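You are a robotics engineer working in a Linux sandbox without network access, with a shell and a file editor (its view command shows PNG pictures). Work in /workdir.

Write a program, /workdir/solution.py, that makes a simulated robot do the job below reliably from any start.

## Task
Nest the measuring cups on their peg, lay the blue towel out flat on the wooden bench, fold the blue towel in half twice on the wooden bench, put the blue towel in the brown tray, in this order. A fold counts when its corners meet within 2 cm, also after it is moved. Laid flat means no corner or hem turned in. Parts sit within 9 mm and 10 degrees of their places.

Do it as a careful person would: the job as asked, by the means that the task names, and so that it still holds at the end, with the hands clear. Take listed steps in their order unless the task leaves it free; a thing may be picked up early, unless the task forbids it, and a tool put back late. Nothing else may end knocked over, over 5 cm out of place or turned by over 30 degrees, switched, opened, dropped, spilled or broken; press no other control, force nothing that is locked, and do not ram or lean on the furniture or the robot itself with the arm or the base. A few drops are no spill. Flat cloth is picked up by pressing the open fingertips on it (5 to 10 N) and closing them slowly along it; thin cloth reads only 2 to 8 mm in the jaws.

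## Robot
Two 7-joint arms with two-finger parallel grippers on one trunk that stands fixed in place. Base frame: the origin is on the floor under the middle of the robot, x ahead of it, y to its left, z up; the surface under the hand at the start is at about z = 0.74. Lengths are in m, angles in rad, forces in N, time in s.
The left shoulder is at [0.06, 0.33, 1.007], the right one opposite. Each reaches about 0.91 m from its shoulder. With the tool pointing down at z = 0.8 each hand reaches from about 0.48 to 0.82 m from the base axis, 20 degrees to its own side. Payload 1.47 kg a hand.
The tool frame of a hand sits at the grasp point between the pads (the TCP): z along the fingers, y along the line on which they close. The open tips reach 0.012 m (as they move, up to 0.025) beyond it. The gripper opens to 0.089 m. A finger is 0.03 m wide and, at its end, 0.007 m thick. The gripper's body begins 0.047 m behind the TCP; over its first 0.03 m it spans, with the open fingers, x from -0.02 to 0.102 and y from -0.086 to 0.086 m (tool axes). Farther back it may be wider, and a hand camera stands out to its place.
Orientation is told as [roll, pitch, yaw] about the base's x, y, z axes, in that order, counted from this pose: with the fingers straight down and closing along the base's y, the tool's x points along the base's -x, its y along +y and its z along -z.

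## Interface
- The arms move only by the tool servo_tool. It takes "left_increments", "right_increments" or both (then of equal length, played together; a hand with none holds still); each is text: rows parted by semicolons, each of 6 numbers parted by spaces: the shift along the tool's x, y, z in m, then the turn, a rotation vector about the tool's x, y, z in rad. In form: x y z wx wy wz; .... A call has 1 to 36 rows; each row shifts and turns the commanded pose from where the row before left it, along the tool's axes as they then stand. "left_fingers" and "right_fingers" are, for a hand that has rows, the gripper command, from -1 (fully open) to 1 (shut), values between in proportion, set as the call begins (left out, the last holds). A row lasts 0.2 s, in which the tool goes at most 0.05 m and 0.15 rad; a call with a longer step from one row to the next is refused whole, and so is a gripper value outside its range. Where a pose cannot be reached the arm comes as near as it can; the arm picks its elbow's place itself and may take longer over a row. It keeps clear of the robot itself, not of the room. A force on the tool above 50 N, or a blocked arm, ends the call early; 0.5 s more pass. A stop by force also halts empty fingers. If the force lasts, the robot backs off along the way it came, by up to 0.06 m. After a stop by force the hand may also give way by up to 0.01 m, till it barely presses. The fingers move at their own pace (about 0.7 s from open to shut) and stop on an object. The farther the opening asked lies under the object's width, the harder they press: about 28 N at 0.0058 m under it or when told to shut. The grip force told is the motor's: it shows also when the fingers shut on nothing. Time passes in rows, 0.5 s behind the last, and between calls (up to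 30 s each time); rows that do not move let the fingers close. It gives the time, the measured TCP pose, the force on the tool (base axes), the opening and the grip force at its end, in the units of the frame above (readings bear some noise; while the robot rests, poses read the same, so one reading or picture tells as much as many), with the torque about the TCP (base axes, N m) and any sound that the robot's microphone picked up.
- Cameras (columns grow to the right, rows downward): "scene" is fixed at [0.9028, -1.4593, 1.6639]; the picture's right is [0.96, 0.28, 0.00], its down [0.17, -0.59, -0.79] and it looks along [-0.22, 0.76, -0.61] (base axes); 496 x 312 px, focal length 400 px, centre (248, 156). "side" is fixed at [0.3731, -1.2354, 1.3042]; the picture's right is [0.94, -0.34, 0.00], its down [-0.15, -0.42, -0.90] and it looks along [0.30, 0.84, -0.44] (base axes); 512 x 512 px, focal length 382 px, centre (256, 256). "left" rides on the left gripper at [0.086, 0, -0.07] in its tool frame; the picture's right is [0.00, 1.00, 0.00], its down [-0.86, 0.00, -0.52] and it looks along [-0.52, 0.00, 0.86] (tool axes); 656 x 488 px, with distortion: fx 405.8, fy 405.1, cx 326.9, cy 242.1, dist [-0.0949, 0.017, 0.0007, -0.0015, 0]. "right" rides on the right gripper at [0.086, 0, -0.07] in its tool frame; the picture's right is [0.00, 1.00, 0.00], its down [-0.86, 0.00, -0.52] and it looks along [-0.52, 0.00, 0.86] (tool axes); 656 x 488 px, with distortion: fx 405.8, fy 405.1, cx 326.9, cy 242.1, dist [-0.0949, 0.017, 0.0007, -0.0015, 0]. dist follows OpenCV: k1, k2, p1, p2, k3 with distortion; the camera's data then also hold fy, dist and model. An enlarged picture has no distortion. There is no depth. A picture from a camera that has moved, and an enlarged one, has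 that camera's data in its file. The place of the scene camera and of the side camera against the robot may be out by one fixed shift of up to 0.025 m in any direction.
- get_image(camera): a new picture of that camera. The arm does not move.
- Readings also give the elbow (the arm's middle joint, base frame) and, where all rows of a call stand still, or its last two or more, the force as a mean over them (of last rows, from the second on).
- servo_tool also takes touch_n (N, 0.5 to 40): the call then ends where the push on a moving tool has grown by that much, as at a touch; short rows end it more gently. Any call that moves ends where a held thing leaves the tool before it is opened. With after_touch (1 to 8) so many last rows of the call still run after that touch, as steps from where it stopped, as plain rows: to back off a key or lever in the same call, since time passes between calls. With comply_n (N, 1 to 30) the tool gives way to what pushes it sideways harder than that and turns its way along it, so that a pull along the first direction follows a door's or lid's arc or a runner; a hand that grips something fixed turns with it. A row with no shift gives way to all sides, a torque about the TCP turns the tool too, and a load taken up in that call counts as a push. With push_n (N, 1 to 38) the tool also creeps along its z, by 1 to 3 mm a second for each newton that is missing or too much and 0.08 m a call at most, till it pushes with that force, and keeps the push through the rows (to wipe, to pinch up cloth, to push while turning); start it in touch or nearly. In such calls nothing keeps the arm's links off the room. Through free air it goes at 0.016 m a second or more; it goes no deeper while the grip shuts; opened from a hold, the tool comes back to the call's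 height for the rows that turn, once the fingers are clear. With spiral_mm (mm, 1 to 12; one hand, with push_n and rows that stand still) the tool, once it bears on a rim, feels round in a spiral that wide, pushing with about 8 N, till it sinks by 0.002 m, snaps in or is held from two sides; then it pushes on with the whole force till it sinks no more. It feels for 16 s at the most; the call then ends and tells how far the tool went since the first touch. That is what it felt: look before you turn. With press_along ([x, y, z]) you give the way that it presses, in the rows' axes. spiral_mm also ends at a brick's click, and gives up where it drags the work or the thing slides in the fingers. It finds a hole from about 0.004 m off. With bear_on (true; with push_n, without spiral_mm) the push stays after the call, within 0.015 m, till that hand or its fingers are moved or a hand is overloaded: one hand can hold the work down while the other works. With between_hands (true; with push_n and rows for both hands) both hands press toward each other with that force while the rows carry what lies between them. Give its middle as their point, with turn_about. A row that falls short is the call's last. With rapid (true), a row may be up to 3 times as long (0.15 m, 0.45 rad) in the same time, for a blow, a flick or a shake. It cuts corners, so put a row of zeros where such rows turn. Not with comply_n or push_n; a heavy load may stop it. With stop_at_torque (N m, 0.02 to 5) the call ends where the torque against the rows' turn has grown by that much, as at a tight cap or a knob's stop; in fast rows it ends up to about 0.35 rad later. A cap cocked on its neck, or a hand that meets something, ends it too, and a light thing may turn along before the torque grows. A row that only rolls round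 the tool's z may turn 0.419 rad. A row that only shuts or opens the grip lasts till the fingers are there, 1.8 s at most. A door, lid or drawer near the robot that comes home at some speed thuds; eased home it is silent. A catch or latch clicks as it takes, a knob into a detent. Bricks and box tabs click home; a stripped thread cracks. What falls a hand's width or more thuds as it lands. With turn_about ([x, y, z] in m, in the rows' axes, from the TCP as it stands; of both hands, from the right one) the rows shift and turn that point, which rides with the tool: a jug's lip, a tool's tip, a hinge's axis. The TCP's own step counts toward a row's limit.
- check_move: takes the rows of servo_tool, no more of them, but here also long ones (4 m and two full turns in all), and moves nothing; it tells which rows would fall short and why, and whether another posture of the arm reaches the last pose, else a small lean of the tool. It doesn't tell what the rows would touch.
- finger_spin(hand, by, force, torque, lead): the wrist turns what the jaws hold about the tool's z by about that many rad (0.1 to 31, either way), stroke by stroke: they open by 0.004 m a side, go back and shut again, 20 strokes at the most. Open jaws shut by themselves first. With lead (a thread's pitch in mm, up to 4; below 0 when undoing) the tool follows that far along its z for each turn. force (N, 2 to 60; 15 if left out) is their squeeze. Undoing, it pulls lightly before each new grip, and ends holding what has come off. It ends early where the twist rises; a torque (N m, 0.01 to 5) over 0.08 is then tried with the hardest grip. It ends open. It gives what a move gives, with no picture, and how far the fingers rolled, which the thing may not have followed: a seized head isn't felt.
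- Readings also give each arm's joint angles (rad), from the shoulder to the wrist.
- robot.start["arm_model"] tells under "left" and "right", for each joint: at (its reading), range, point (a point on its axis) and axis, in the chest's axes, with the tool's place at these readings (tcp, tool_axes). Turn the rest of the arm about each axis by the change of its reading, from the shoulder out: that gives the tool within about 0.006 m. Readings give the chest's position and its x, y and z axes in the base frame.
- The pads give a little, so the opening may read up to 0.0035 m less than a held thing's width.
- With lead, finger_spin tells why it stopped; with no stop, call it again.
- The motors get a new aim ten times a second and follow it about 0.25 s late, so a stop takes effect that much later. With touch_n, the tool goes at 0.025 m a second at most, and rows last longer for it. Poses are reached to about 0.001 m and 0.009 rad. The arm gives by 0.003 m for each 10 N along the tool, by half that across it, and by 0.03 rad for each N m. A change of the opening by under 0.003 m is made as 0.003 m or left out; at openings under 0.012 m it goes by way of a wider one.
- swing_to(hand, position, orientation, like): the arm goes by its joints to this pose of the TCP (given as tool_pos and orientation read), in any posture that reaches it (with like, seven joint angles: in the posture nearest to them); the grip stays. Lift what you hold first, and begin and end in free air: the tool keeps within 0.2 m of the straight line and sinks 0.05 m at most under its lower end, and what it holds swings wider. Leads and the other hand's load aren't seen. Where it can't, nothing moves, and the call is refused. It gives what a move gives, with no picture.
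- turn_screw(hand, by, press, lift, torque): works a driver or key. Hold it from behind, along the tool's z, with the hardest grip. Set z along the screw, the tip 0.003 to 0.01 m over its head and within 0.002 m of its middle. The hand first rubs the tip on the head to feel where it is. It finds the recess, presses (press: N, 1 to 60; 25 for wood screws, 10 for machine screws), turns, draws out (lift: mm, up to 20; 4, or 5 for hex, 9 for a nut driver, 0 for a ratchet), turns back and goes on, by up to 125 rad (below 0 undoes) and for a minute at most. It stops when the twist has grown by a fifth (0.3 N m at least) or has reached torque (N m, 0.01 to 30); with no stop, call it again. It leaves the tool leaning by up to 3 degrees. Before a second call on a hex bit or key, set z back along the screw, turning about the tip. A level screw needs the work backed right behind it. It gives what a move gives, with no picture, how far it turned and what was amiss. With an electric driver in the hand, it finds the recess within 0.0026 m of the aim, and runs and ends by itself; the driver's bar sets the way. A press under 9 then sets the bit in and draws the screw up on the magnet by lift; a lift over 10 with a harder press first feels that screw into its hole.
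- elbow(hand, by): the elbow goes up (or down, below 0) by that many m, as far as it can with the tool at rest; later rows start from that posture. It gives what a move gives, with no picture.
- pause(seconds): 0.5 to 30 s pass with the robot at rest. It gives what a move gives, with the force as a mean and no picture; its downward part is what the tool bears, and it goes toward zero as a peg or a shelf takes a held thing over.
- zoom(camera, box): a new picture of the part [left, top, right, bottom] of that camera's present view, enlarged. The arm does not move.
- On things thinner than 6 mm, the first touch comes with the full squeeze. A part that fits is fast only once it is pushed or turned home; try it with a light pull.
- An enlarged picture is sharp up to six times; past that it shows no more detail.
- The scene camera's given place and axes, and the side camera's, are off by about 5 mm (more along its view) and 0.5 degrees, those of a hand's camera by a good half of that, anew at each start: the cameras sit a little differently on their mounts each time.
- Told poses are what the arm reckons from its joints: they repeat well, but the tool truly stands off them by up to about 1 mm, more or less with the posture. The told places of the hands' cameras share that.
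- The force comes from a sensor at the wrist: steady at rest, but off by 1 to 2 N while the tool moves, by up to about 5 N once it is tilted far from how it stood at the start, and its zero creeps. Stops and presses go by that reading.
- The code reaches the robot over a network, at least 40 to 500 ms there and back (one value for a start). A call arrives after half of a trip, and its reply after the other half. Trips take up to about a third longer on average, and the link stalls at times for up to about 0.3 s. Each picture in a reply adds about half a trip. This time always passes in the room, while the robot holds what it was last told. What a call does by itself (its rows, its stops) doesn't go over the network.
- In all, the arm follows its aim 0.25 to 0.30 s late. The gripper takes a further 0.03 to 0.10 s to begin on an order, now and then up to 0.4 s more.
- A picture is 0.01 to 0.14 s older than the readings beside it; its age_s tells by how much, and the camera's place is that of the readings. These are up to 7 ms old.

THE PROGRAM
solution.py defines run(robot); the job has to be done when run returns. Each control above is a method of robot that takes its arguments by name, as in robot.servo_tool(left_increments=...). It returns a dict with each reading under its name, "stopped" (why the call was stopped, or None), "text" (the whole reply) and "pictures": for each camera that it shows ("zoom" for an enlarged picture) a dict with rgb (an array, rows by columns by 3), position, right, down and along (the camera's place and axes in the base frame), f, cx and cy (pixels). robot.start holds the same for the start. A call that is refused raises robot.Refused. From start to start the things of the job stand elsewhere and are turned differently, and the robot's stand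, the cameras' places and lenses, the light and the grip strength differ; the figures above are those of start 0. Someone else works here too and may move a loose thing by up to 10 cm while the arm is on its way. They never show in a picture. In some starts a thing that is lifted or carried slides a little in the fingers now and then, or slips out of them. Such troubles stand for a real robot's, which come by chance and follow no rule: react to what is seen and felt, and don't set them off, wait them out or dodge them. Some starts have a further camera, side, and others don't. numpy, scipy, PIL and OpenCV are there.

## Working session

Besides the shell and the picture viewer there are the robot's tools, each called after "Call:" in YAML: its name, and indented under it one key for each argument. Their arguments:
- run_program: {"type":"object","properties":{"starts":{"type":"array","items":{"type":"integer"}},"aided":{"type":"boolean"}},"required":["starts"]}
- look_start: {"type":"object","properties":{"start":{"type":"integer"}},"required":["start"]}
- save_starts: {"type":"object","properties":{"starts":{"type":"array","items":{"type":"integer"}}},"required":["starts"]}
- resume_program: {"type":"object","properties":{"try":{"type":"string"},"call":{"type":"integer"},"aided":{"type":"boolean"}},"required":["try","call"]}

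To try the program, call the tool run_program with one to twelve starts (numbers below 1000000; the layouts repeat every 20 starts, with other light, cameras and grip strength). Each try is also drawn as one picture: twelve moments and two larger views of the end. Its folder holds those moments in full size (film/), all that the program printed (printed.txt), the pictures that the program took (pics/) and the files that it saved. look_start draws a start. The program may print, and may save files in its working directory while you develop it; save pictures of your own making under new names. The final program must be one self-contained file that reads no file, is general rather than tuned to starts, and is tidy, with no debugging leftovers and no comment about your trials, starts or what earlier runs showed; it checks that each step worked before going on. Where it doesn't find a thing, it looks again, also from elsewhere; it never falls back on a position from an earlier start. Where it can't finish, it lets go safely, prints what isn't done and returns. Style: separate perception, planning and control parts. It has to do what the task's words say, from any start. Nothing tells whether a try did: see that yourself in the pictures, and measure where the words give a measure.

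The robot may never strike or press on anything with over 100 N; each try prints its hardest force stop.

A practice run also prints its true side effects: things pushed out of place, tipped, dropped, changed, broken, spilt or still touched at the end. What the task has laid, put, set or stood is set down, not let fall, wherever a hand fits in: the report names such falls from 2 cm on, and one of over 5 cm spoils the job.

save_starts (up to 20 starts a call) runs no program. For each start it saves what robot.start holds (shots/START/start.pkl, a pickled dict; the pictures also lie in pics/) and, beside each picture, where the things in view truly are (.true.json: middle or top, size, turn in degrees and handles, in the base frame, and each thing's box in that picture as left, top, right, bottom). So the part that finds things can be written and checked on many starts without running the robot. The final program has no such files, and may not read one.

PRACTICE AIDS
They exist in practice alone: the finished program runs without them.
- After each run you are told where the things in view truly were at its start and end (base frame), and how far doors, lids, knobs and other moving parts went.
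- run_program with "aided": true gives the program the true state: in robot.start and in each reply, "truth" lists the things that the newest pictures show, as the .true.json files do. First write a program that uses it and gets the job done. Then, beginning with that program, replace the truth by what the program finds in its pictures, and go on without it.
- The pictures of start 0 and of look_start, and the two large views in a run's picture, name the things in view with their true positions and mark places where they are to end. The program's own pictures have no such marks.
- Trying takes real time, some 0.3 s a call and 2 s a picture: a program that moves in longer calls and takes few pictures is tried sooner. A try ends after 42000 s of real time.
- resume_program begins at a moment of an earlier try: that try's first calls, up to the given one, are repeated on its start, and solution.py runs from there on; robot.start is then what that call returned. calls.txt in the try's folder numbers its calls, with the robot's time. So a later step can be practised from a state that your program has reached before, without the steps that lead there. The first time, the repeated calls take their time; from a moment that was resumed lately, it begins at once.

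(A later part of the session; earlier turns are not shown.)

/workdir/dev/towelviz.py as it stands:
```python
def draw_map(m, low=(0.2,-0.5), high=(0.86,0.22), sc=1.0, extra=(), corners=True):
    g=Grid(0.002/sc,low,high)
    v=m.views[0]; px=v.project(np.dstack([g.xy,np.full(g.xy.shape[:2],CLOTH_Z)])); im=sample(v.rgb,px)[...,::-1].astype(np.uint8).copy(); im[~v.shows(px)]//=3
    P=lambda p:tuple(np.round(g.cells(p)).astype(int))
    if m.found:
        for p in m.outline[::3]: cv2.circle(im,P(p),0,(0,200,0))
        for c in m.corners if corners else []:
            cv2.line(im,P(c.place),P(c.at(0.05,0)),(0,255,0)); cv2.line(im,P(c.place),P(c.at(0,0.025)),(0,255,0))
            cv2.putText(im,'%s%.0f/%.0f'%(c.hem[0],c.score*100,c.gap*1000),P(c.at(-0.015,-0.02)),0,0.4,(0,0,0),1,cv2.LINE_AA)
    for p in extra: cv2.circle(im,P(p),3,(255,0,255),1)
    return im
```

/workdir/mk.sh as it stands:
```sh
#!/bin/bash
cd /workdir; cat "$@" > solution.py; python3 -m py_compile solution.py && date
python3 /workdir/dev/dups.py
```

```bash
cd /workdir && ls -la src dev && wc -l src/* && cat mkt.sh sum.sh
```

```text
dev:
total 244
drwxr-xr-x  2 agent agent 4096 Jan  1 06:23 .
drwxr-xr-x 15 agent agent 4096 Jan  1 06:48 ..
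-rw-r--r--  1 agent agent 2636 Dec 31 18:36 base.py
-rw-r--r--  1 agent agent  777 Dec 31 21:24 callpic.py
-rw-r--r--  1 agent agent 2008 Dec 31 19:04 colours.py
-rw-r--r--  1 agent agent 1471 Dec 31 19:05 colours2.py
-rw-r--r--  1 agent agent 1691 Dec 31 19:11 cupdata.py
-rw-r--r--  1 agent agent 2797 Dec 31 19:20 dbg.py
-rw-r--r--  1 agent agent  496 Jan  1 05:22 dups.py
-rw-r--r--  1 agent agent  871 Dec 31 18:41 exp1.py
-rw-r--r--  1 agent agent 1606 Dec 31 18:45 exp2.py
-rw-r--r--  1 agent agent 1673 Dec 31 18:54 exp3.py
-rw-r--r--  1 agent agent 1788 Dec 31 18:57 exp4.py
-rw-r--r--  1 agent agent 1438 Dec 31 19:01 exp5.py
-rw-r--r--  1 agent agent 1763 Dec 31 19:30 exp6.py
-rw-r--r--  1 agent agent 2313 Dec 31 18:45 exp_common.py
-rw-r--r--  1 agent agent 2384 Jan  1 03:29 fake.py
-rw-r--r--  1 agent agent 2844 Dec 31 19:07 fit_dims.py
-rw-r--r--  1 agent agent 3119 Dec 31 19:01 fit_fingers.py
-rw-r--r--  1 agent agent  731 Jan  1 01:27 fsheet.py
-rw-r--r--  1 agent agent 1123 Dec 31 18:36 kin.py
-rw-r--r--  1 agent agent  544 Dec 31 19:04 offline.py
-rw-r--r--  1 agent agent 8674 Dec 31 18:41 old_control.py
-rw-r--r--  1 agent agent 7192 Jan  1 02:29 proto_fold.py
-rw-r--r--  1 agent agent  974 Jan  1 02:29 queue.json
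-rw-r--r--  1 agent agent  587 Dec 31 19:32 run_cups.py
-rw-r--r--  1 agent agent 2332 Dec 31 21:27 run_e1.py
-rw-r--r--  1 agent agent 3250 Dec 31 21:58 run_e2.py
-rw-r--r--  1 agent agent  395 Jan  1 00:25 run_e3.py
-rw-r--r--  1 agent agent 2470 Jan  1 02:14 run_e4.py
-rw-r--r--  1 agent agent 1393 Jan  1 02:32 run_e5.py
-rw-r--r--  1 agent agent 4129 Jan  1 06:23 run_e6.py
-rw-r--r--  1 agent agent  319 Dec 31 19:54 run_t1.py
-rw-r--r--  1 agent agent  891 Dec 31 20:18 run_t2.py
-rw-r--r--  1 agent agent 2577 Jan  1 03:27 run_t3.py
-rw-r--r--  1 agent agent 2659 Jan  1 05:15 run_t4.py
-rw-r--r--  1 agent agent  206 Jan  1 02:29 stack.py
-rw-r--r--  1 agent agent  652 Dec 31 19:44 t1.py
-rw-r--r--  1 agent agent  628 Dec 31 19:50 t2.py
-rw-r--r--  1 agent agent  317 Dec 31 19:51 t3.py
-rw-r--r--  1 agent agent  693 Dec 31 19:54 t4.py
-rw-r--r--  1 agent agent 1119 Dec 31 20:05 t5.py
-rw-r--r--  1 agent agent  638 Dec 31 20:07 t6.py
-rw-r--r--  1 agent agent 1623 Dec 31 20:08 t7.py
-rw-r--r--  1 agent agent  725 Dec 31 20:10 t8.py
-rw-r--r--  1 agent agent  575 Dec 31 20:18 t9.py
-rw-r--r--  1 agent agent 1126 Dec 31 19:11 test_cups.py
-rw-r--r--  1 agent agent 1064 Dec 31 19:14 test_grasp.py
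-rw-r--r--  1 agent agent 1775 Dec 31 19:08 test_mount.py
-rw-r--r--  1 agent agent  771 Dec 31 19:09 test_mount2.py
-rw-r--r--  1 agent agent 1612 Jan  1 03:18 test_rect.py
-rw-r--r--  1 agent agent 4708 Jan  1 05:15 towel_dbg.py
-rw-r--r--  1 agent agent  765 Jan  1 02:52 towelviz.py
-rw-r--r--  1 agent agent  191 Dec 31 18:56 truth.py
-rw-r--r--  1 agent agent  412 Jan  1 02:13 wsheet.py
-rw-r--r--  1 agent agent 1493 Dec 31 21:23 zoommap.py

src:
total 136
drwxr-xr-x  2 agent agent  4096 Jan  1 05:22 .
drwxr-xr-x 15 agent agent  4096 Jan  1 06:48 ..
-rw-r--r--  1 agent agent  4726 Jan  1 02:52 00_head.py
-rw-r--r--  1 agent agent 12052 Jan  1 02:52 20_vision.py
-rw-r--r--  1 agent agent 11804 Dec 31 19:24 30_cups.py
-rw-r--r--  1 agent agent  4957 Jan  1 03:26 35_bench.py
-rw-r--r--  1 agent agent 10417 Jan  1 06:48 37_towel.py
-rw-r--r--  1 agent agent  6672 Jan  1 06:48 40_plan.py
-rw-r--r--  1 agent agent  8461 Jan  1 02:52 42_plan_cups.py
-rw-r--r--  1 agent agent 15684 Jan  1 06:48 44_plan_towel.py
-rw-r--r--  1 agent agent  7722 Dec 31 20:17 50_control.py
-rw-r--r--  1 agent agent 11543 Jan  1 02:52 60_cupjob.py
-rw-r--r--  1 agent agent 13575 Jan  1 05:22 70_toweljob.py
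-rw-r--r--  1 agent agent   768 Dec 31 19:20 90_run.py
   131 src/00_head.py
   248 src/20_vision.py
   223 src/30_cups.py
   104 src/35_bench.py
   181 src/37_towel.py
   138 src/40_plan.py
   173 src/42_plan_cups.py
   278 src/44_plan_towel.py
   150 src/50_control.py
   243 src/60_cupjob.py
   252 src/70_toweljob.py
    14 src/90_run.py
  2135 total
#!/bin/bash
cd /workdir; ./mk.sh src/00* src/20* src/3* src/4* src/50* src/60* src/7* src/90* dev/dbg.py dev/towelviz.py dev/towel_dbg.py "$@"
#!/bin/bash
# usage: sum.sh RUN starts...
r=$1; shift
for s in "$@"; do echo "=== $s"; grep -v '^#' runs/${r}_start$s/log.txt | sed -n '/^CUPS/,$p' | grep -v "TOWEL\|QUAD\|SHAKEN\|RESULT\|SCENE" | sed -E -e 's/^LOOK ([0-9]+) call ([0-9]+) t=([0-9]+) held \[\] area ([0-9.]+) open ([0-9.]+).*/\nL\1 c\2 t\3 open \5/' -e "s/  PINCH \{'left': /P /; s/, 'right': /\//; s/\}//" -e 's/  SPAN ([0-9.]+).*/S\1/' -e 's/ best .* faces/ f/; s/ took.*//; s/ACTION//' | tr '\n' '|' | sed -e 's/||/\n/g' -e 's/|/ /g' | cut -c1-220; echo; done
```

```bash
cd /workdir && cat src/44*
```

```text
# ----------------------------------------------------------------------------
# Planning: the towel
# ----------------------------------------------------------------------------
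STYLE = dict(side=0.02)  # DBG
PINCH = 0.046  # the jaws gather so much cloth
FLAP = 0.022  # and so much is left beyond them at an edge
HANG = 0.52  # the height from which the towel hangs clear of the bench
BRUSH = 0.09  # so far the hanging ends are brushed over the bench before a fold is laid
SHUT_TIPS = np.array([0.0, 0.0, tip_reach(0.0)])


class Scene:
    """What stands around the towel, and the free lane between the tray and the cups."""

    def __init__(self, edge, tray, board, cups):
        self.edge, self.tray, self.board, self.cups = edge, tray, board, cups
        self.parts = [part for cup in cups for part in cup.parts()]
        beside = np.concatenate([board.border()] + [(part[:, None] + circle(0.015, 0.0, count=4)).reshape(-1, 3)[::3, :2]
                                                    for part in self.parts])
        self.obstacles = np.r_[tray.border(), beside]
        self.lane = (tray.corners()[:, 1].max() + beside[:, 1].min()) / 2
        self.bed = self.place(Rectangle((max(edge + 0.035, 0.3) + TOWEL_LENGTH / 2, self.lane), 0.0,
                                        (TOWEL_LENGTH, TOWEL_WIDTH)), (-0.3, 0.3))

    def may_be_cloth(self, xy):
        return (xy[..., 0] > self.edge) & (self.board.gap(xy) > 0.004)

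    def floor(self, xy):
        """The height over the bench of what bears the cloth at this point."""
        return TRAY_FLOOR * (self.tray.gap(xy) < 0) + BOARD_THICK * (self.board.gap(xy) < 0)

    def room(self, points):
        """The least gap between these points and the tray's rim, the board and the cups."""
        rim = np.maximum(np.abs(self.tray.gap(points) + 0.003) - 0.006, points[:, 2] - BENCH_Z - TRAY_HEIGHT)
        board = np.maximum(self.board.gap(points), points[:, 2] - BENCH_Z - BOARD_THICK)
        return min(gaps.min() for gaps in [rim, board] + [cup_gap(cup, points) - 0.01 for cup in self.cups])

    def place(self, wish, angles, margin=0.035):
        """The rectangle near the wished one, with its heading in this range, that has room around it."""
        shifts = box(np.arange(-0.04, 0.13, 0.01), np.arange(-0.15, 0.15, 0.005), (0.0,))[:, :2]
        best = (np.inf, wish)
        for angle in np.linspace(*angles, 13):
            turned = Rectangle(wish.middle, angle, wish.size)
            room = np.minimum(turned.gap(self.obstacles - shifts[:, None]).min(1),
                              turned.corners()[:, 0].min() + shifts[:, 0] - self.edge)
            costs = (8 * np.maximum(margin - room, 0) + 20 * np.maximum(0.012 - room, 0) + np.abs(shifts) @ [1.0, 0.2]
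                     + 0.2 * abs(angle - wish.angle))
            if costs.min() < best[0]:
                best = costs.min(), Rectangle(wish.middle + shifts[costs.argmin()], angle, wish.size)
        return best[1]


def overhead(model, target, distance):
    """A viewpoint over a point of the bench from which the picture runs along the lane."""
    across = np.array([0.0, -model.side])
    for lean in np.arange(0.0, 0.9, 0.1):
        axes = tool_axes(heading(-across), 0.37 * across + lean * direction(model.azimuth(target)))
        pose = viewpoint(axes, at_height(target, BENCH_Z), distance * (1 - 0.15 * lean))
        if model.strain(pose) < 0.95:
            break
    return pose


def tips_pose(xy, height, camera, lean=(0.0, 0.0), opening=0.0):
    """The pose with the middle of the fingertips so high over a point of the bench and the camera to that side."""
    axes = tool_axes(heading(-np.asarray(camera)), lean)
    return Pose(at_height(xy, BENCH_Z + height) - tip_reach(opening) * axes[:, 2], axes)


def holding_pose(model, xy, height, camera, lean=np.zeros(2)):
    """The like pose of shut fingertips, which leans in or out from the wished lean as reach demands."""
    outward = direction(model.azimuth(xy))
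    near = np.linalg.norm(xy - 0.25 * lean - model.shoulder[:2]) < 0.32 and height < 0.26
    for more in np.linspace(0.0, -0.6, 13) if near else np.linspace(0.0, 1.0, 21):
        pose = tips_pose(xy, height, camera, lean + more * outward)
        if model.strain(pose, wrist=False) < 0.96:
            break
    return pose


class ClothHold:
    """A spot at which the cloth is gathered into a ridge that runs on along, toward the other hand.

    The cloth lies inward of the ridge. At a corner, depth is the length of the corner's other edge.
    """

    def __init__(self, spot, along, inward, depth=0.0):
        self.spot, self.along, self.inward, self.depth = spot, along, inward, depth

    def pads(self):
        """Points under both fingertips."""
        return self.spot + box((-0.008, 0.008), (-0.025, 0.025), (0,))[:, :2] @ [self.along, self.inward]


class Pinch:
    """A hand's grip on a hold, with its camera along the ridge (side 1) or against it (-1)."""

    def __init__(self, hand, hold, side, opening=PINCH, lean=np.zeros(2), height=0.0):
        self.hand, self.hold, self.side, self.opening, self.lean = hand, hold, side, opening, np.linalg.norm(lean)
        self.pose = tips_pose(hold.spot, height + 0.015 * self.lean, side * hold.along, lean, opening)

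    def carried(self, model, xy, height, along, lean=np.zeros(2)):
        """The hand's pose when it holds the cloth there, with the ridge at this heading."""
        return holding_pose(model, np.asarray(xy), height, self.side * direction(along), lean)

    def face(self):
        """1 if the cloth must trail away from the robot to lie with the same face up as it was pinched, else -1."""
        return SIDE[self.hand] * np.sign(self.hold.inward @ normal(self.hold.along))


def corner_hold(place, along, inward, depth):
    return ClothHold(place + (FLAP + PINCH / 2) * inward + STYLE['side'] * along, along, inward, depth)


def edge_holds(run, sense, farthest):
    """Holds on a traced outline, each with its drawback: the longer and straighter the way to it, the better."""
    for distance in np.arange(farthest, 0.17, -0.03):
        end = np.argmax(np.linalg.norm(run[:-8] - run[0], axis=1) > distance)
        if end:
            bend = np.abs((run[:end + 8] - run[0]) @ normal(unit(run[end] - run[0]))).max()
            along = unit(run[end - 12] - run[end + 7])
            inward = -sense * normal(along)
            yield 12 * max(bend - 0.008, 0.0) - distance, ClothHold(run[end] + (FLAP + PINCH / 2) * inward, along, inward)


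def hold_pairs(towel):
    """The pairs of holds by which the towel may be spread, each with its drawback, the most promising first.

    Two corners of a hem lay it flat. A corner and a spot on one of its edges bring the other edge to light.
    """
    hems = Quad(towel).hems() if towel.area > 0.85 * TOWEL_LENGTH * TOWEL_WIDTH else []
    pairs = [(8 * sum(corner.gap for corner in pair) - 1.0,
              [corner_hold(corner.place, corner.along, corner.inward, TOWEL_LENGTH) for corner in pair])
             for pair in hems + list(hem_pairs(towel.corners))]
    for corner in towel.corners:
        for run, sense in towel.traces(corner.place):
            on_hem = (run[20] - run[0]) @ (corner.along - corner.inward) > 0
            first = (corner_hold(corner.place, corner.along, corner.inward, TOWEL_LENGTH) if on_hem else
                     corner_hold(corner.place, corner.inward, corner.along, TOWEL_WIDTH))
            pairs += [(drawback + 0.35 * on_hem + 8 * corner.gap, [first, second])
                      for drawback, second in edge_holds(run, sense, 0.3 if on_hem else 0.27)]
    for rank, (point, _) in enumerate(towel.tips[:5]):
        for run, sense in towel.traces(point):
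            along = unit(run[25] - run[0])
            first = ClothHold(point + 0.025 * along + 0.035 * sense * normal(along), along, sense * normal(along))
            pairs += [(drawback + 0.8 + 0.05 * rank, [first, second]) for drawback, second in edge_holds(run, sense, 0.3)]
    off_cloth = [sum(1 - towel.covers(hold.pads()).mean() for hold in pair) for _, pair in pairs]
    return sorted(((drawback + 1.5 * off, pair) for (drawback, pair), off in zip(pairs, off_cloth)), key=lambda entry: entry[0])


def pinches(model, hand, scene, hold):
    """The ways in which a hand can take a hold, the easiest first."""
    outward, options = hold.along * np.sign(hold.along @ direction(model.azimuth(hold.spot))), []
    for side in (1, -1):
        for lean in (0.0, 0.07, 0.15, -0.15, 0.3, -0.3):
            pinch = Pinch(hand, hold, side, PINCH, lean * outward, scene.floor(hold.spot))
            strain = model.strain(pinch.pose)
            if strain < 0.99:
                tips = pinch.pose.apply([[0, 0.03, 0], [0, -0.03, 0]])
                points = pinch.pose.moved(0.004 * UP).apply(hand_points(PINCH))
                if scene.room(points) > 0.002 and tips[:, 0].min() > scene.edge - 0.005:
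                    options.append((max(strain, 0.6) + 2 * abs(lean), pinch))
                break
    return [pinch for _, pinch in sorted(options, key=lambda option: option[0])]


def station(models, pair, xy, height, span, across, lean=np.zeros(2)):
    """Poses for two hands that hold an edge straight across a point, the left hand at that heading from it."""
    return {pinch.hand: pinch.carried(models[pinch.hand], xy + SIDE[pinch.hand] * span / 2 * direction(across), height,
                                      heading(-SIDE[pinch.hand] * direction(across)), lean) for pinch in pair}


def trails_away(pair):
    """1 if the cloth is to trail from the hands away from the robot, -1 if toward it."""
    return 1 if sum(pinch.face() * (1 + pinch.hold.depth) for pinch in pair) > 0 else -1


def plan_bed(scene, pair, span):
    """Where the cloth is laid; if one corner is held, so that both hands reach the edge which comes to light."""
    corners = [pinch.hand for pinch in pair if pinch.hold.depth]
    if len(corners) == 2:
        return scene.bed
    angle, depth = -0.22 * (corners == ["right"]), min(max([TOWEL_WIDTH] + [pinch.hold.depth for pinch in pair]), 0.38)
    return scene.place(Rectangle((0.335 + 0.45 * depth, scene.lane), angle, (depth, span + 0.1)), (angle, angle))


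def plan_hoist(models, scene, pair):
    """Poses by which two pinches are lifted and brought across the lane with no twist in the edge; None if too tight."""
    left, right = (pinch.hold.spot for pinch in pair)
    middle, span, across = (left + right) / 2, np.linalg.norm(left - right), heading(left - right)
    goal = np.array([0.55 if trails_away(pair) > 0 else 0.38, scene.bed.middle[1]])
    swing = wrap(heading(scene.bed.axes[1]) - across)
    stations, wrists = [{pinch.hand: pinch.pose for pinch in pair}], []
    for share, rise in ((0.0, 0.22), (0.3, 0.45), (0.65, 0.75), (1.0, 1.0)):
        line = direction(across + share * swing) * (span - share * max(span - 0.26, 0.0))
        stations.append({})
        for pinch in pair:
            side, along = SIDE[pinch.hand], heading(pinch.hold.along)
            along += share * (swing + wrap(heading(side * (right - left)) - along))
            stations[-1][pinch.hand] = pinch.carried(models[pinch.hand], middle + share * (goal - middle) + side * line / 2,
                                                     rise * HANG, along)
    for poses in stations:
        if clearance(models, poses) < 0.012 or max(models[hand].strain(poses[hand]) for hand in HANDS) > 1.0:
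            return None
        wrists.append([models[hand].posture(poses[hand])[6] for hand in HANDS])
    return stations[1:] if np.abs(np.diff(wrists, axis=0)).max() < np.pi else None


def plan_pair(models, scene, holds):
    """Pinches for the left and the right hand on two holds and the poses by which they lift them; or None."""
    for left, right in sorted((holds, holds[::-1]), key=lambda pair: pair[1].spot[1] - pair[0].spot[1]):
        if left.spot[1] > right.spot[1] - 0.08:
            for pair in product(pinches(models["left"], "left", scene, left), pinches(models["right"], "right", scene, right)):
                lift = plan_hoist(models, scene, pair)
                if lift:
                    return pair, lift
    return None


def plan_spread(models, scene, towel, missed):
    """The best plan for a pair of holds, or None. Pinches that lean or lie where others have missed are less sure."""
    best, least = None, np.inf
    for drawback, holds in hold_pairs(towel)[:30]:
        drawback += 0.5 * sum(np.linalg.norm(hold.spot - spot) < 0.025 for hold in holds for spot in missed)
        plan = drawback < least and plan_pair(models, scene, holds)
        if plan and (cost := drawback + sum(pinch.lean for pinch in plan[0])) < least:
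            best, least = plan, cost
    if best: best[0][0].cost = least  # DBG
    return best


def plan_ironing(models, scene, quad, far):
    """Poses from and to which the right hand draws the far or the near hem out while the left one holds the towel."""
    lack = np.maximum(TOWEL_LENGTH - np.array(quad.lengths), 0.0) + 1e-4
    share = np.linspace(0, 1, 12)[1:-1] @ lack ** 2 / (lack @ lack)
    ends = (1 - share) * quad.corners[[1, 0]] + share * quad.corners[[2, 3]]
    hem, way = ends[int(far)], unit(ends[int(far)] - ends[int(not far)])
    across = normal(unit(ends[1] - ends[0]))
    pull = lack.max() + 0.004
    inward = float(np.clip(quad.corners[:, 0].min() - scene.edge - 0.04, 0.0, pull))
    drawn = pull - inward if far else inward
    moves = {"right": (hem - 0.005 * way, drawn * way),
             "left": (quad.middle - 0.07 * way + 0.06 * across, (drawn - pull) * way)}
    ends = {hand: holding_pose(models[hand], spot + shift, 0.0, SIDE[hand] * across) for hand, (spot, shift) in moves.items()}
    return {hand: (ends[hand].moved(at_height(-shift, 0.0)), at_height(shift, 0.0)) for hand, (_, shift) in moves.items()}


def plan_trail(scene):
    """Points and heights along which one hand draws the hanging towel out in the lane."""
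    return [(np.array([x, scene.lane]), height) for x, height in ((0.3, 0.56), (0.33, 0.5), (0.48, 0.36), (0.72, 0.05))]


def plan_laying(start, end, drop, height):
    """Points and heights by which hanging cloth is laid down; it first touches at a flat slant."""
    return [(start, HANG - 0.03)] + [(start + along * (end - start), height + (1 - down) * (drop - height))
                                     for along, down in ((0.06, 0.0), (0.3, 0.2), (0.7, 0.66), (1.0, 1.0))]


def plan_doubling(tail, way, drop):
    """Points and heights by which doubled cloth is brushed over the bench and laid out from its tail."""
    return [(tail + (share * (drop + BRUSH) - BRUSH) * way, height) for share, height in
            ((0.0, drop + 0.03), (0.05, drop + 0.01), (0.5, drop - 0.045), (0.85, 0.035), (1.0, 0.014))]


def plan_drag(spot, way, tray):
    """Points, heights and headings by which the folded towel is drawn, fold first, over the rim into the tray."""
    into = -tray.axes[1]
    end = tray.middle + (TOWEL_WIDTH / 4 - 0.02) * into
    lead = np.linalg.norm(end - spot) / 3
    handles = np.array([spot, spot + 0.7 * lead * way, end - 1.6 * lead * into, end])
    t = np.linspace(0, 1, 13)[:, None]
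    points = np.hstack([(1 - t) ** 3, 3 * t * (1 - t) ** 2, 3 * t * t * (1 - t), t ** 3]) @ handles
    past_rim = tray.size[1] / 2 - tray.local(points)[:, 1]
    heights = np.interp(past_rim, (-0.12, -0.04, 0.03, 0.12, past_rim[-1]), (0.03, STYLE.get('lift', 0.085), STYLE.get('lift', 0.085), 0.045, 0.024))
    turned = np.interp(t[:, 0], (0.0, 0.6), (0.0, wrap(heading(into) - heading(way))))
    return list(zip(points, heights, heading(way) + turned))[1:]
```

```bash
cd /workdir && cat src/70*
```

```text
# ----------------------------------------------------------------------------
# Control: handling cloth
# ----------------------------------------------------------------------------
class ClothHands:
    """Looks at the towel, pinches it and carries it; held tells which hand has which pinch."""

    def __init__(self, arms, eyes, scene):
        self.arms, self.eyes, self.scene, self.models = arms, eyes, scene, arms.model
        self.held = {}

    def free(self):
        return [hand for hand in ("right", "left") if hand not in self.held]

    def tips(self, hand):
        return self.arms.pose(hand).apply(SHUT_TIPS)

    def span(self):
        return float(np.linalg.norm(self.tips("left") - self.tips("right")))

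    def lift_clear(self, hands):
        lifts = {hand: 0.9 - self.arms.place(hand)[2] for hand in hands if self.arms.place(hand)[2] < 0.89}
        if lifts:
            self.arms.shift({hand: lift * UP for hand, lift in lifts.items()})

    def view(self, target, distance):
        """A view from over a point of the bench, by a hand that is free."""
        free = self.free()
        self.lift_clear(free)
        goals = {hand: rest_pose(hand) for hand in free}
        goals[free[0]] = overhead(self.models[free[0]], target, distance)
        self.arms.reach(goals, {hand: FULL_OPENING for hand in free})
        view = self.eyes.look(free[0])
        view.hide(self.scene.parts)
        return view

    def look(self, target, distance=0.58):
        """A map of the towel about a point; with empty hands, from a second place too if a part is out of sight."""
        views = [self.view(target, distance)]
        towel = TowelMap(views, self.scene)
        if not self.held and towel.found and len(towel.hidden()) > 60:
            towel = TowelMap(views + [self.view((towel.hidden().mean(0) + towel.middle) / 2, 0.58)], self.scene)
        record(self, towel)  # DBG
        return towel

    def holds(self):
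        return all(self.arms.opening(hand) > 0.0007 for hand in self.held)

    def set_on(self, pinches, push):
        """Brings the open fingertips down on the cloth; False if the hands do not get there."""
        openings = {pinch.hand: pinch.opening for pinch in pinches}
        goals = {**{hand: rest_pose(hand) for hand in self.free()},
                 **{pinch.hand: pinch.pose.moved(0.11 * UP) for pinch in pinches}}
        if not self.arms.reach(goals, openings):
            log('  not reached')  # DBG
            return False
        self.arms.follow({pinch.hand: [pinch.pose.moved(0.05 * UP), pinch.pose.moved(0.008 * UP)] for pinch in pinches}, speed=0.12)
        self.arms.grip(openings, rows=4, push_n=push)
        self.held.update({pinch.hand: pinch for pinch in pinches})
        return True

    def pinch(self, pinches, push=7):
        """Pinches the cloth with one hand or two; True if every hand has some."""
        if not self.set_on(pinches, push):
            return False
        self.arms.grip({pinch.hand: 0.0 for pinch in pinches}, rows=4, push_n=push)
        self.arms.shift({pinch.hand: 0.012 * UP for pinch in pinches}, speed=0.1)
        log('  PINCH', {pinch.hand: self.arms.opening(pinch.hand) for pinch in pinches})  # DBG
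        return self.holds()

    def unpinch(self, shifts):
        """Presses the hands on the bench and opens them as they shift, which draws the pinched ridges flat."""
        arms = self.arms
        arms.shift({hand: (BENCH_Z + 0.004 - self.tips(hand)[2]) * UP for hand in shifts}, speed=0.08)
        arms.grip({hand: 0.0 for hand in shifts}, rows=2, push_n=6)
        if any(np.any(shift) for shift in shifts.values()):
            arms.shift({hand: at_height(shift, 0.0) for hand, shift in shifts.items()}, speed=0.06, push_n=6)
        for share in (0.45, 0.8, 1.1):
            openings = {hand: min(share * self.held[hand].opening, FULL_OPENING) for hand in shifts}
            follow = {hand: at_height(unit(shifts[hand]) * (openings[hand] - arms.opening(hand)) / 2,
                                      tip_reach(openings[hand]) - tip_reach(arms.opening(hand))) for hand in shifts}
            arms.shift(follow, speed=0.04, openings=openings, push_n=6)
        self.lift_clear(shifts)
        self.held = {hand: pinch for hand, pinch in self.held.items() if hand not in shifts}

    def let_go(self, *hands, opening=0.05):
        """Opens these hands, or all that hold, and lifts them."""
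        hands = hands or list(self.held)
        if hands:
            self.arms.grip({hand: opening for hand in hands})
            self.lift_clear(hands)
        self.held = {hand: pinch for hand, pinch in self.held.items() if hand not in hands}

    def run_through(self, stations, **options):
        """Carries the cloth through these poses; True if the hands still have it."""
        self.arms.follow({hand: [station[hand] for station in stations] for hand in stations[0]}, **options)
        return self.holds()

    def stretch(self, longest):
        """Draws the towel taut between the hands; gives the span."""
        apart = unit(self.tips("left") - self.tips("right"))
        self.arms.shift({hand: SIDE[hand] * apart * (longest - self.span()) / 2 for hand in HANDS}, speed=0.025, touch_n=3)
        log('  SPAN', round(self.span(), 3), 'of', round(longest, 3), self.arms.force('left'), self.arms.force('right'))  # DBG
        self.arms.robot.towel()  # DBG
        return self.span()


# ----------------------------------------------------------------------------
# Control: laying the towel flat
# ----------------------------------------------------------------------------
class Spreading:
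    """Lifts the towel by two spots of an edge and lays it down the lane; each go shows more, the last a whole hem."""

    def __init__(self, hands):
        self.hands, self.scene, self.models = hands, hands.scene, hands.models

    def step(self, towel):
        """One go at the towel."""
        t = time.time()  # DBG
        plan = next(filter(None, (plan_spread(self.models, self.scene, holds) for holds in hold_pairs(towel)[:30])), None)
        tell_plan(self, towel, plan, time.time() - t)  # DBG
        if plan:
            self.spread(*plan)
        else:
            self.trail(towel)
        self.hands.let_go()

    def trail(self, towel):
        """Hangs the towel from one hand and draws it out in the lane."""
        hands = self.hands
        holds = [ClothHold(point + (0.02 + PINCH / 2) * way, way, way, way) for point, way in towel.tips]
        holds += [ClothHold(towel.middle, way, way, way) for way in np.eye(2)]
        pinch = next((pinch for hold in holds for hand in (HANDS if hold.spot[1] > -0.05 else HANDS[::-1])
                      for pinch in pinches(self.models[hand], hand, self.scene, hold)), None)
        log('ACTION trail', pinch and truth_of(hands, pinch.hold.spot))  # DBG
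        if pinch and hands.pinch([pinch]):
            way = [{pinch.hand: holding_pose(self.models[pinch.hand], *point, (0.0, -SIDE[pinch.hand]))}
                   for point in plan_trail(self.scene)]
            hands.arms.shift({pinch.hand: 0.2 * UP})
            hands.arms.travel(way[0])
            hands.arms.pause(1.0)
            hands.run_through(way[1:], speed=0.2)

    def spread(self, pair, lift):
        hands = self.hands
        if not (hands.pinch(pair) and hands.run_through(lift)):
            return
        span = hands.stretch(TOWEL_WIDTH - 0.005) - 0.002
        shake(self)  # DBG
        inset = (STYLE['flap'] + PINCH / 2) if not STYLE['slant'] and all(p.hold.flap for p in pair) else 0.035
        bed, flap = plan_bed(self.scene, pair, span), max(pinch.hold.flap for pinch in pair)
        body, depth = trails_away(pair) * bed.axes[0], bed.size[0]
        way = plan_laying(bed.middle + (depth / 2 + 0.03) * body, bed.middle - (depth / 2 - inset) * body,
                          depth - inset, max(flap + 0.008, 0.03))
        if hands.holds() and hands.run_through([station(self.models, pair, *point, span, heading(bed.axes[1])) for point in way],
                                               speed=0.2):
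            close_shots(hands, 'laid')  # DBG
            self.land([pinch for pinch in pair if STYLE['iron'] and pinch.hold.flap and pinch.face() * body[0] > 0], body, bed.axes[1])
        self.last = body  # DBG

    def land(self, neat, body, across):
        """Sweeps the flaps of these pinches out on the bench, so that none is turned in, and undoes the pinches."""
        hands, sweeps = self.hands, {}
        for pinch in neat:
            hold, inward = pinch.hold, -SIDE[pinch.hand] * across
            sweeps[pinch.hand] = (hold.flap + 0.006) * ((hold.way @ hold.along) * inward + (hold.way @ hold.inward) * body)
        others = [hand for hand in hands.held if hand not in sweeps]
        if others:
            hands.let_go(*others)
        if sweeps:
            hands.arms.shift({hand: at_height(sweep, BENCH_Z + 0.005 - hands.tips(hand)[2]) for hand, sweep in sweeps.items()}, speed=0.06)
            hands.unpinch({hand: -sweep - 0.006 * unit(sweep) for hand, sweep in sweeps.items()})


# ----------------------------------------------------------------------------
# Control: folding the towel and putting it away
# ----------------------------------------------------------------------------
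class Folding:
    """Folds the towel by lifting it along its middle and laying it down doubled; then draws it into the tray."""

    INSET = 0.02

    def __init__(self, hands):
        self.hands, self.scene, self.models = hands, hands.scene, hands.models

    def first(self, quad):
        zone = self.scene.place(Rectangle((0.52, self.scene.lane), 0.3, (TOWEL_LENGTH / 2 + BRUSH, TOWEL_WIDTH)), (0.0, 0.4))
        if not self.lift(quad.middles[[0, 2]], (1, 1), (0.0015, 0.0015), *STYLE['fold1']):
            return quad.middle
        return self.lay(zone.at([-BRUSH / 2, 0.0]), -zone.axes[0], TOWEL_LENGTH / 2)

    def second(self, quad):
        zone = self.scene.place(Rectangle((0.43, 0.0), 0.45, (TOWEL_LENGTH / 2, TOWEL_WIDTH / 2 + BRUSH)), (0.2, 0.6), 0.02)
        if not self.lift(quad.middles[[3, 1]], (-1, 1), (0.0034, 0.0015), *STYLE['fold2']):
            return quad.middle
        return self.lay(zone.at([0.0, -BRUSH / 2]), -zone.axes[1], TOWEL_WIDTH / 2)

    def lift(self, ends, sides, least, opening, push):
        """Pinches the line between two ends, the left hand's first; undoes that unless each hand has all layers."""
        hands, line, pair = self.hands, unit(ends[0] - ends[1]), []
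        for hand, end, side in zip(HANDS, ends, sides):
            along = -SIDE[hand] * line
            pair.append(Pinch(hand, ClothHold(end + self.INSET * along, normal(along), along, normal(along)), side * along, opening))
        log('ACTION fold', opening, push)  # DBG
        if hands.pinch(pair, push) and all(thick < hands.arms.opening(hand) < 0.009 for hand, thick in zip(HANDS, least)):
            return True
        if hands.held:
            hands.unpinch({hand: np.zeros(2) for hand in HANDS})
        return False

    def lay(self, middle, way, length):
        """Lifts the pinched towel and lays it down doubled this way, so long about this middle."""
        hands, pair = self.hands, list(self.hands.held.values())
        drop, span = length - pair[0].opening / 2, hands.span() - 0.002
        across = heading(normal(way) * np.sign(normal(way) @ pair[1].hold.along))
        stations = [station(self.models, pair, *point, span, across, -0.35 * way)
                    for point in plan_doubling(middle - length / 2 * way, way, drop)]
        hands.arms.shift({hand: (drop - 0.03) * UP for hand in HANDS}, speed=0.12)
        if hands.run_through(stations[:1], speed=0.12):
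            hands.arms.pause(1.0)
            hands.arms.robot.towel()  # DBG
            hands.run_through(stations[1:], speed=0.1)
            hands.arms.robot.towel()  # DBG
            hands.arms.grip({hand: 0.04 for hand in HANDS})
            hands.arms.shift({hand: at_height(0.035 * way, 0.01) for hand in HANDS}, speed=0.08)
        hands.let_go(opening=0.04)
        return middle

    def put_away(self, quad):
        """Scoops up the middle of the last fold and draws the towel after it."""
        hands, arms, tray = self.hands, self.hands.arms, self.scene.tray
        edge = unit(quad.corners[3] - quad.corners[2])
        way = -normal(edge)
        spot = quad.middles[2] - 0.0075 * way
        pinch = Pinch("right", ClothHold(spot, -way, way, -way), edge, 0.045, -0.22 * way, 0.002)
        log('ACTION carry', spot, way)  # DBG
        if hands.set_on([pinch], 5):
            for opening in (0.03, 0.016, 0.0):
                follow = arms.aim["right"].moved(at_height(-way * (arms.opening("right") - opening) / 2, 0.0))
                arms.follow({"right": [follow] * (1 if opening else 3)}, openings={"right": opening}, push_n=5)
            arms.shift({"right": 0.02 * UP}, speed=0.1)
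            log('  PINCH', arms.opening('right'))  # DBG
            if arms.opening("right") > 0.003:
                path = plan_drag(hands.tips("right")[:2], way, tray)
                hands.run_through([{"right": pinch.carried(self.models["right"], xy, height, angle, -0.3 * direction(angle))}
                                   for xy, height, angle in path], speed=0.08)
                hands.arms.robot.towel()  # DBG
                arms.grip({"right": 0.03})
                arms.shift({"right": at_height(-0.012 * tray.axes[1], 0.015)}, speed=0.08)
        hands.let_go(opening=0.03)
        return tray.middle
```

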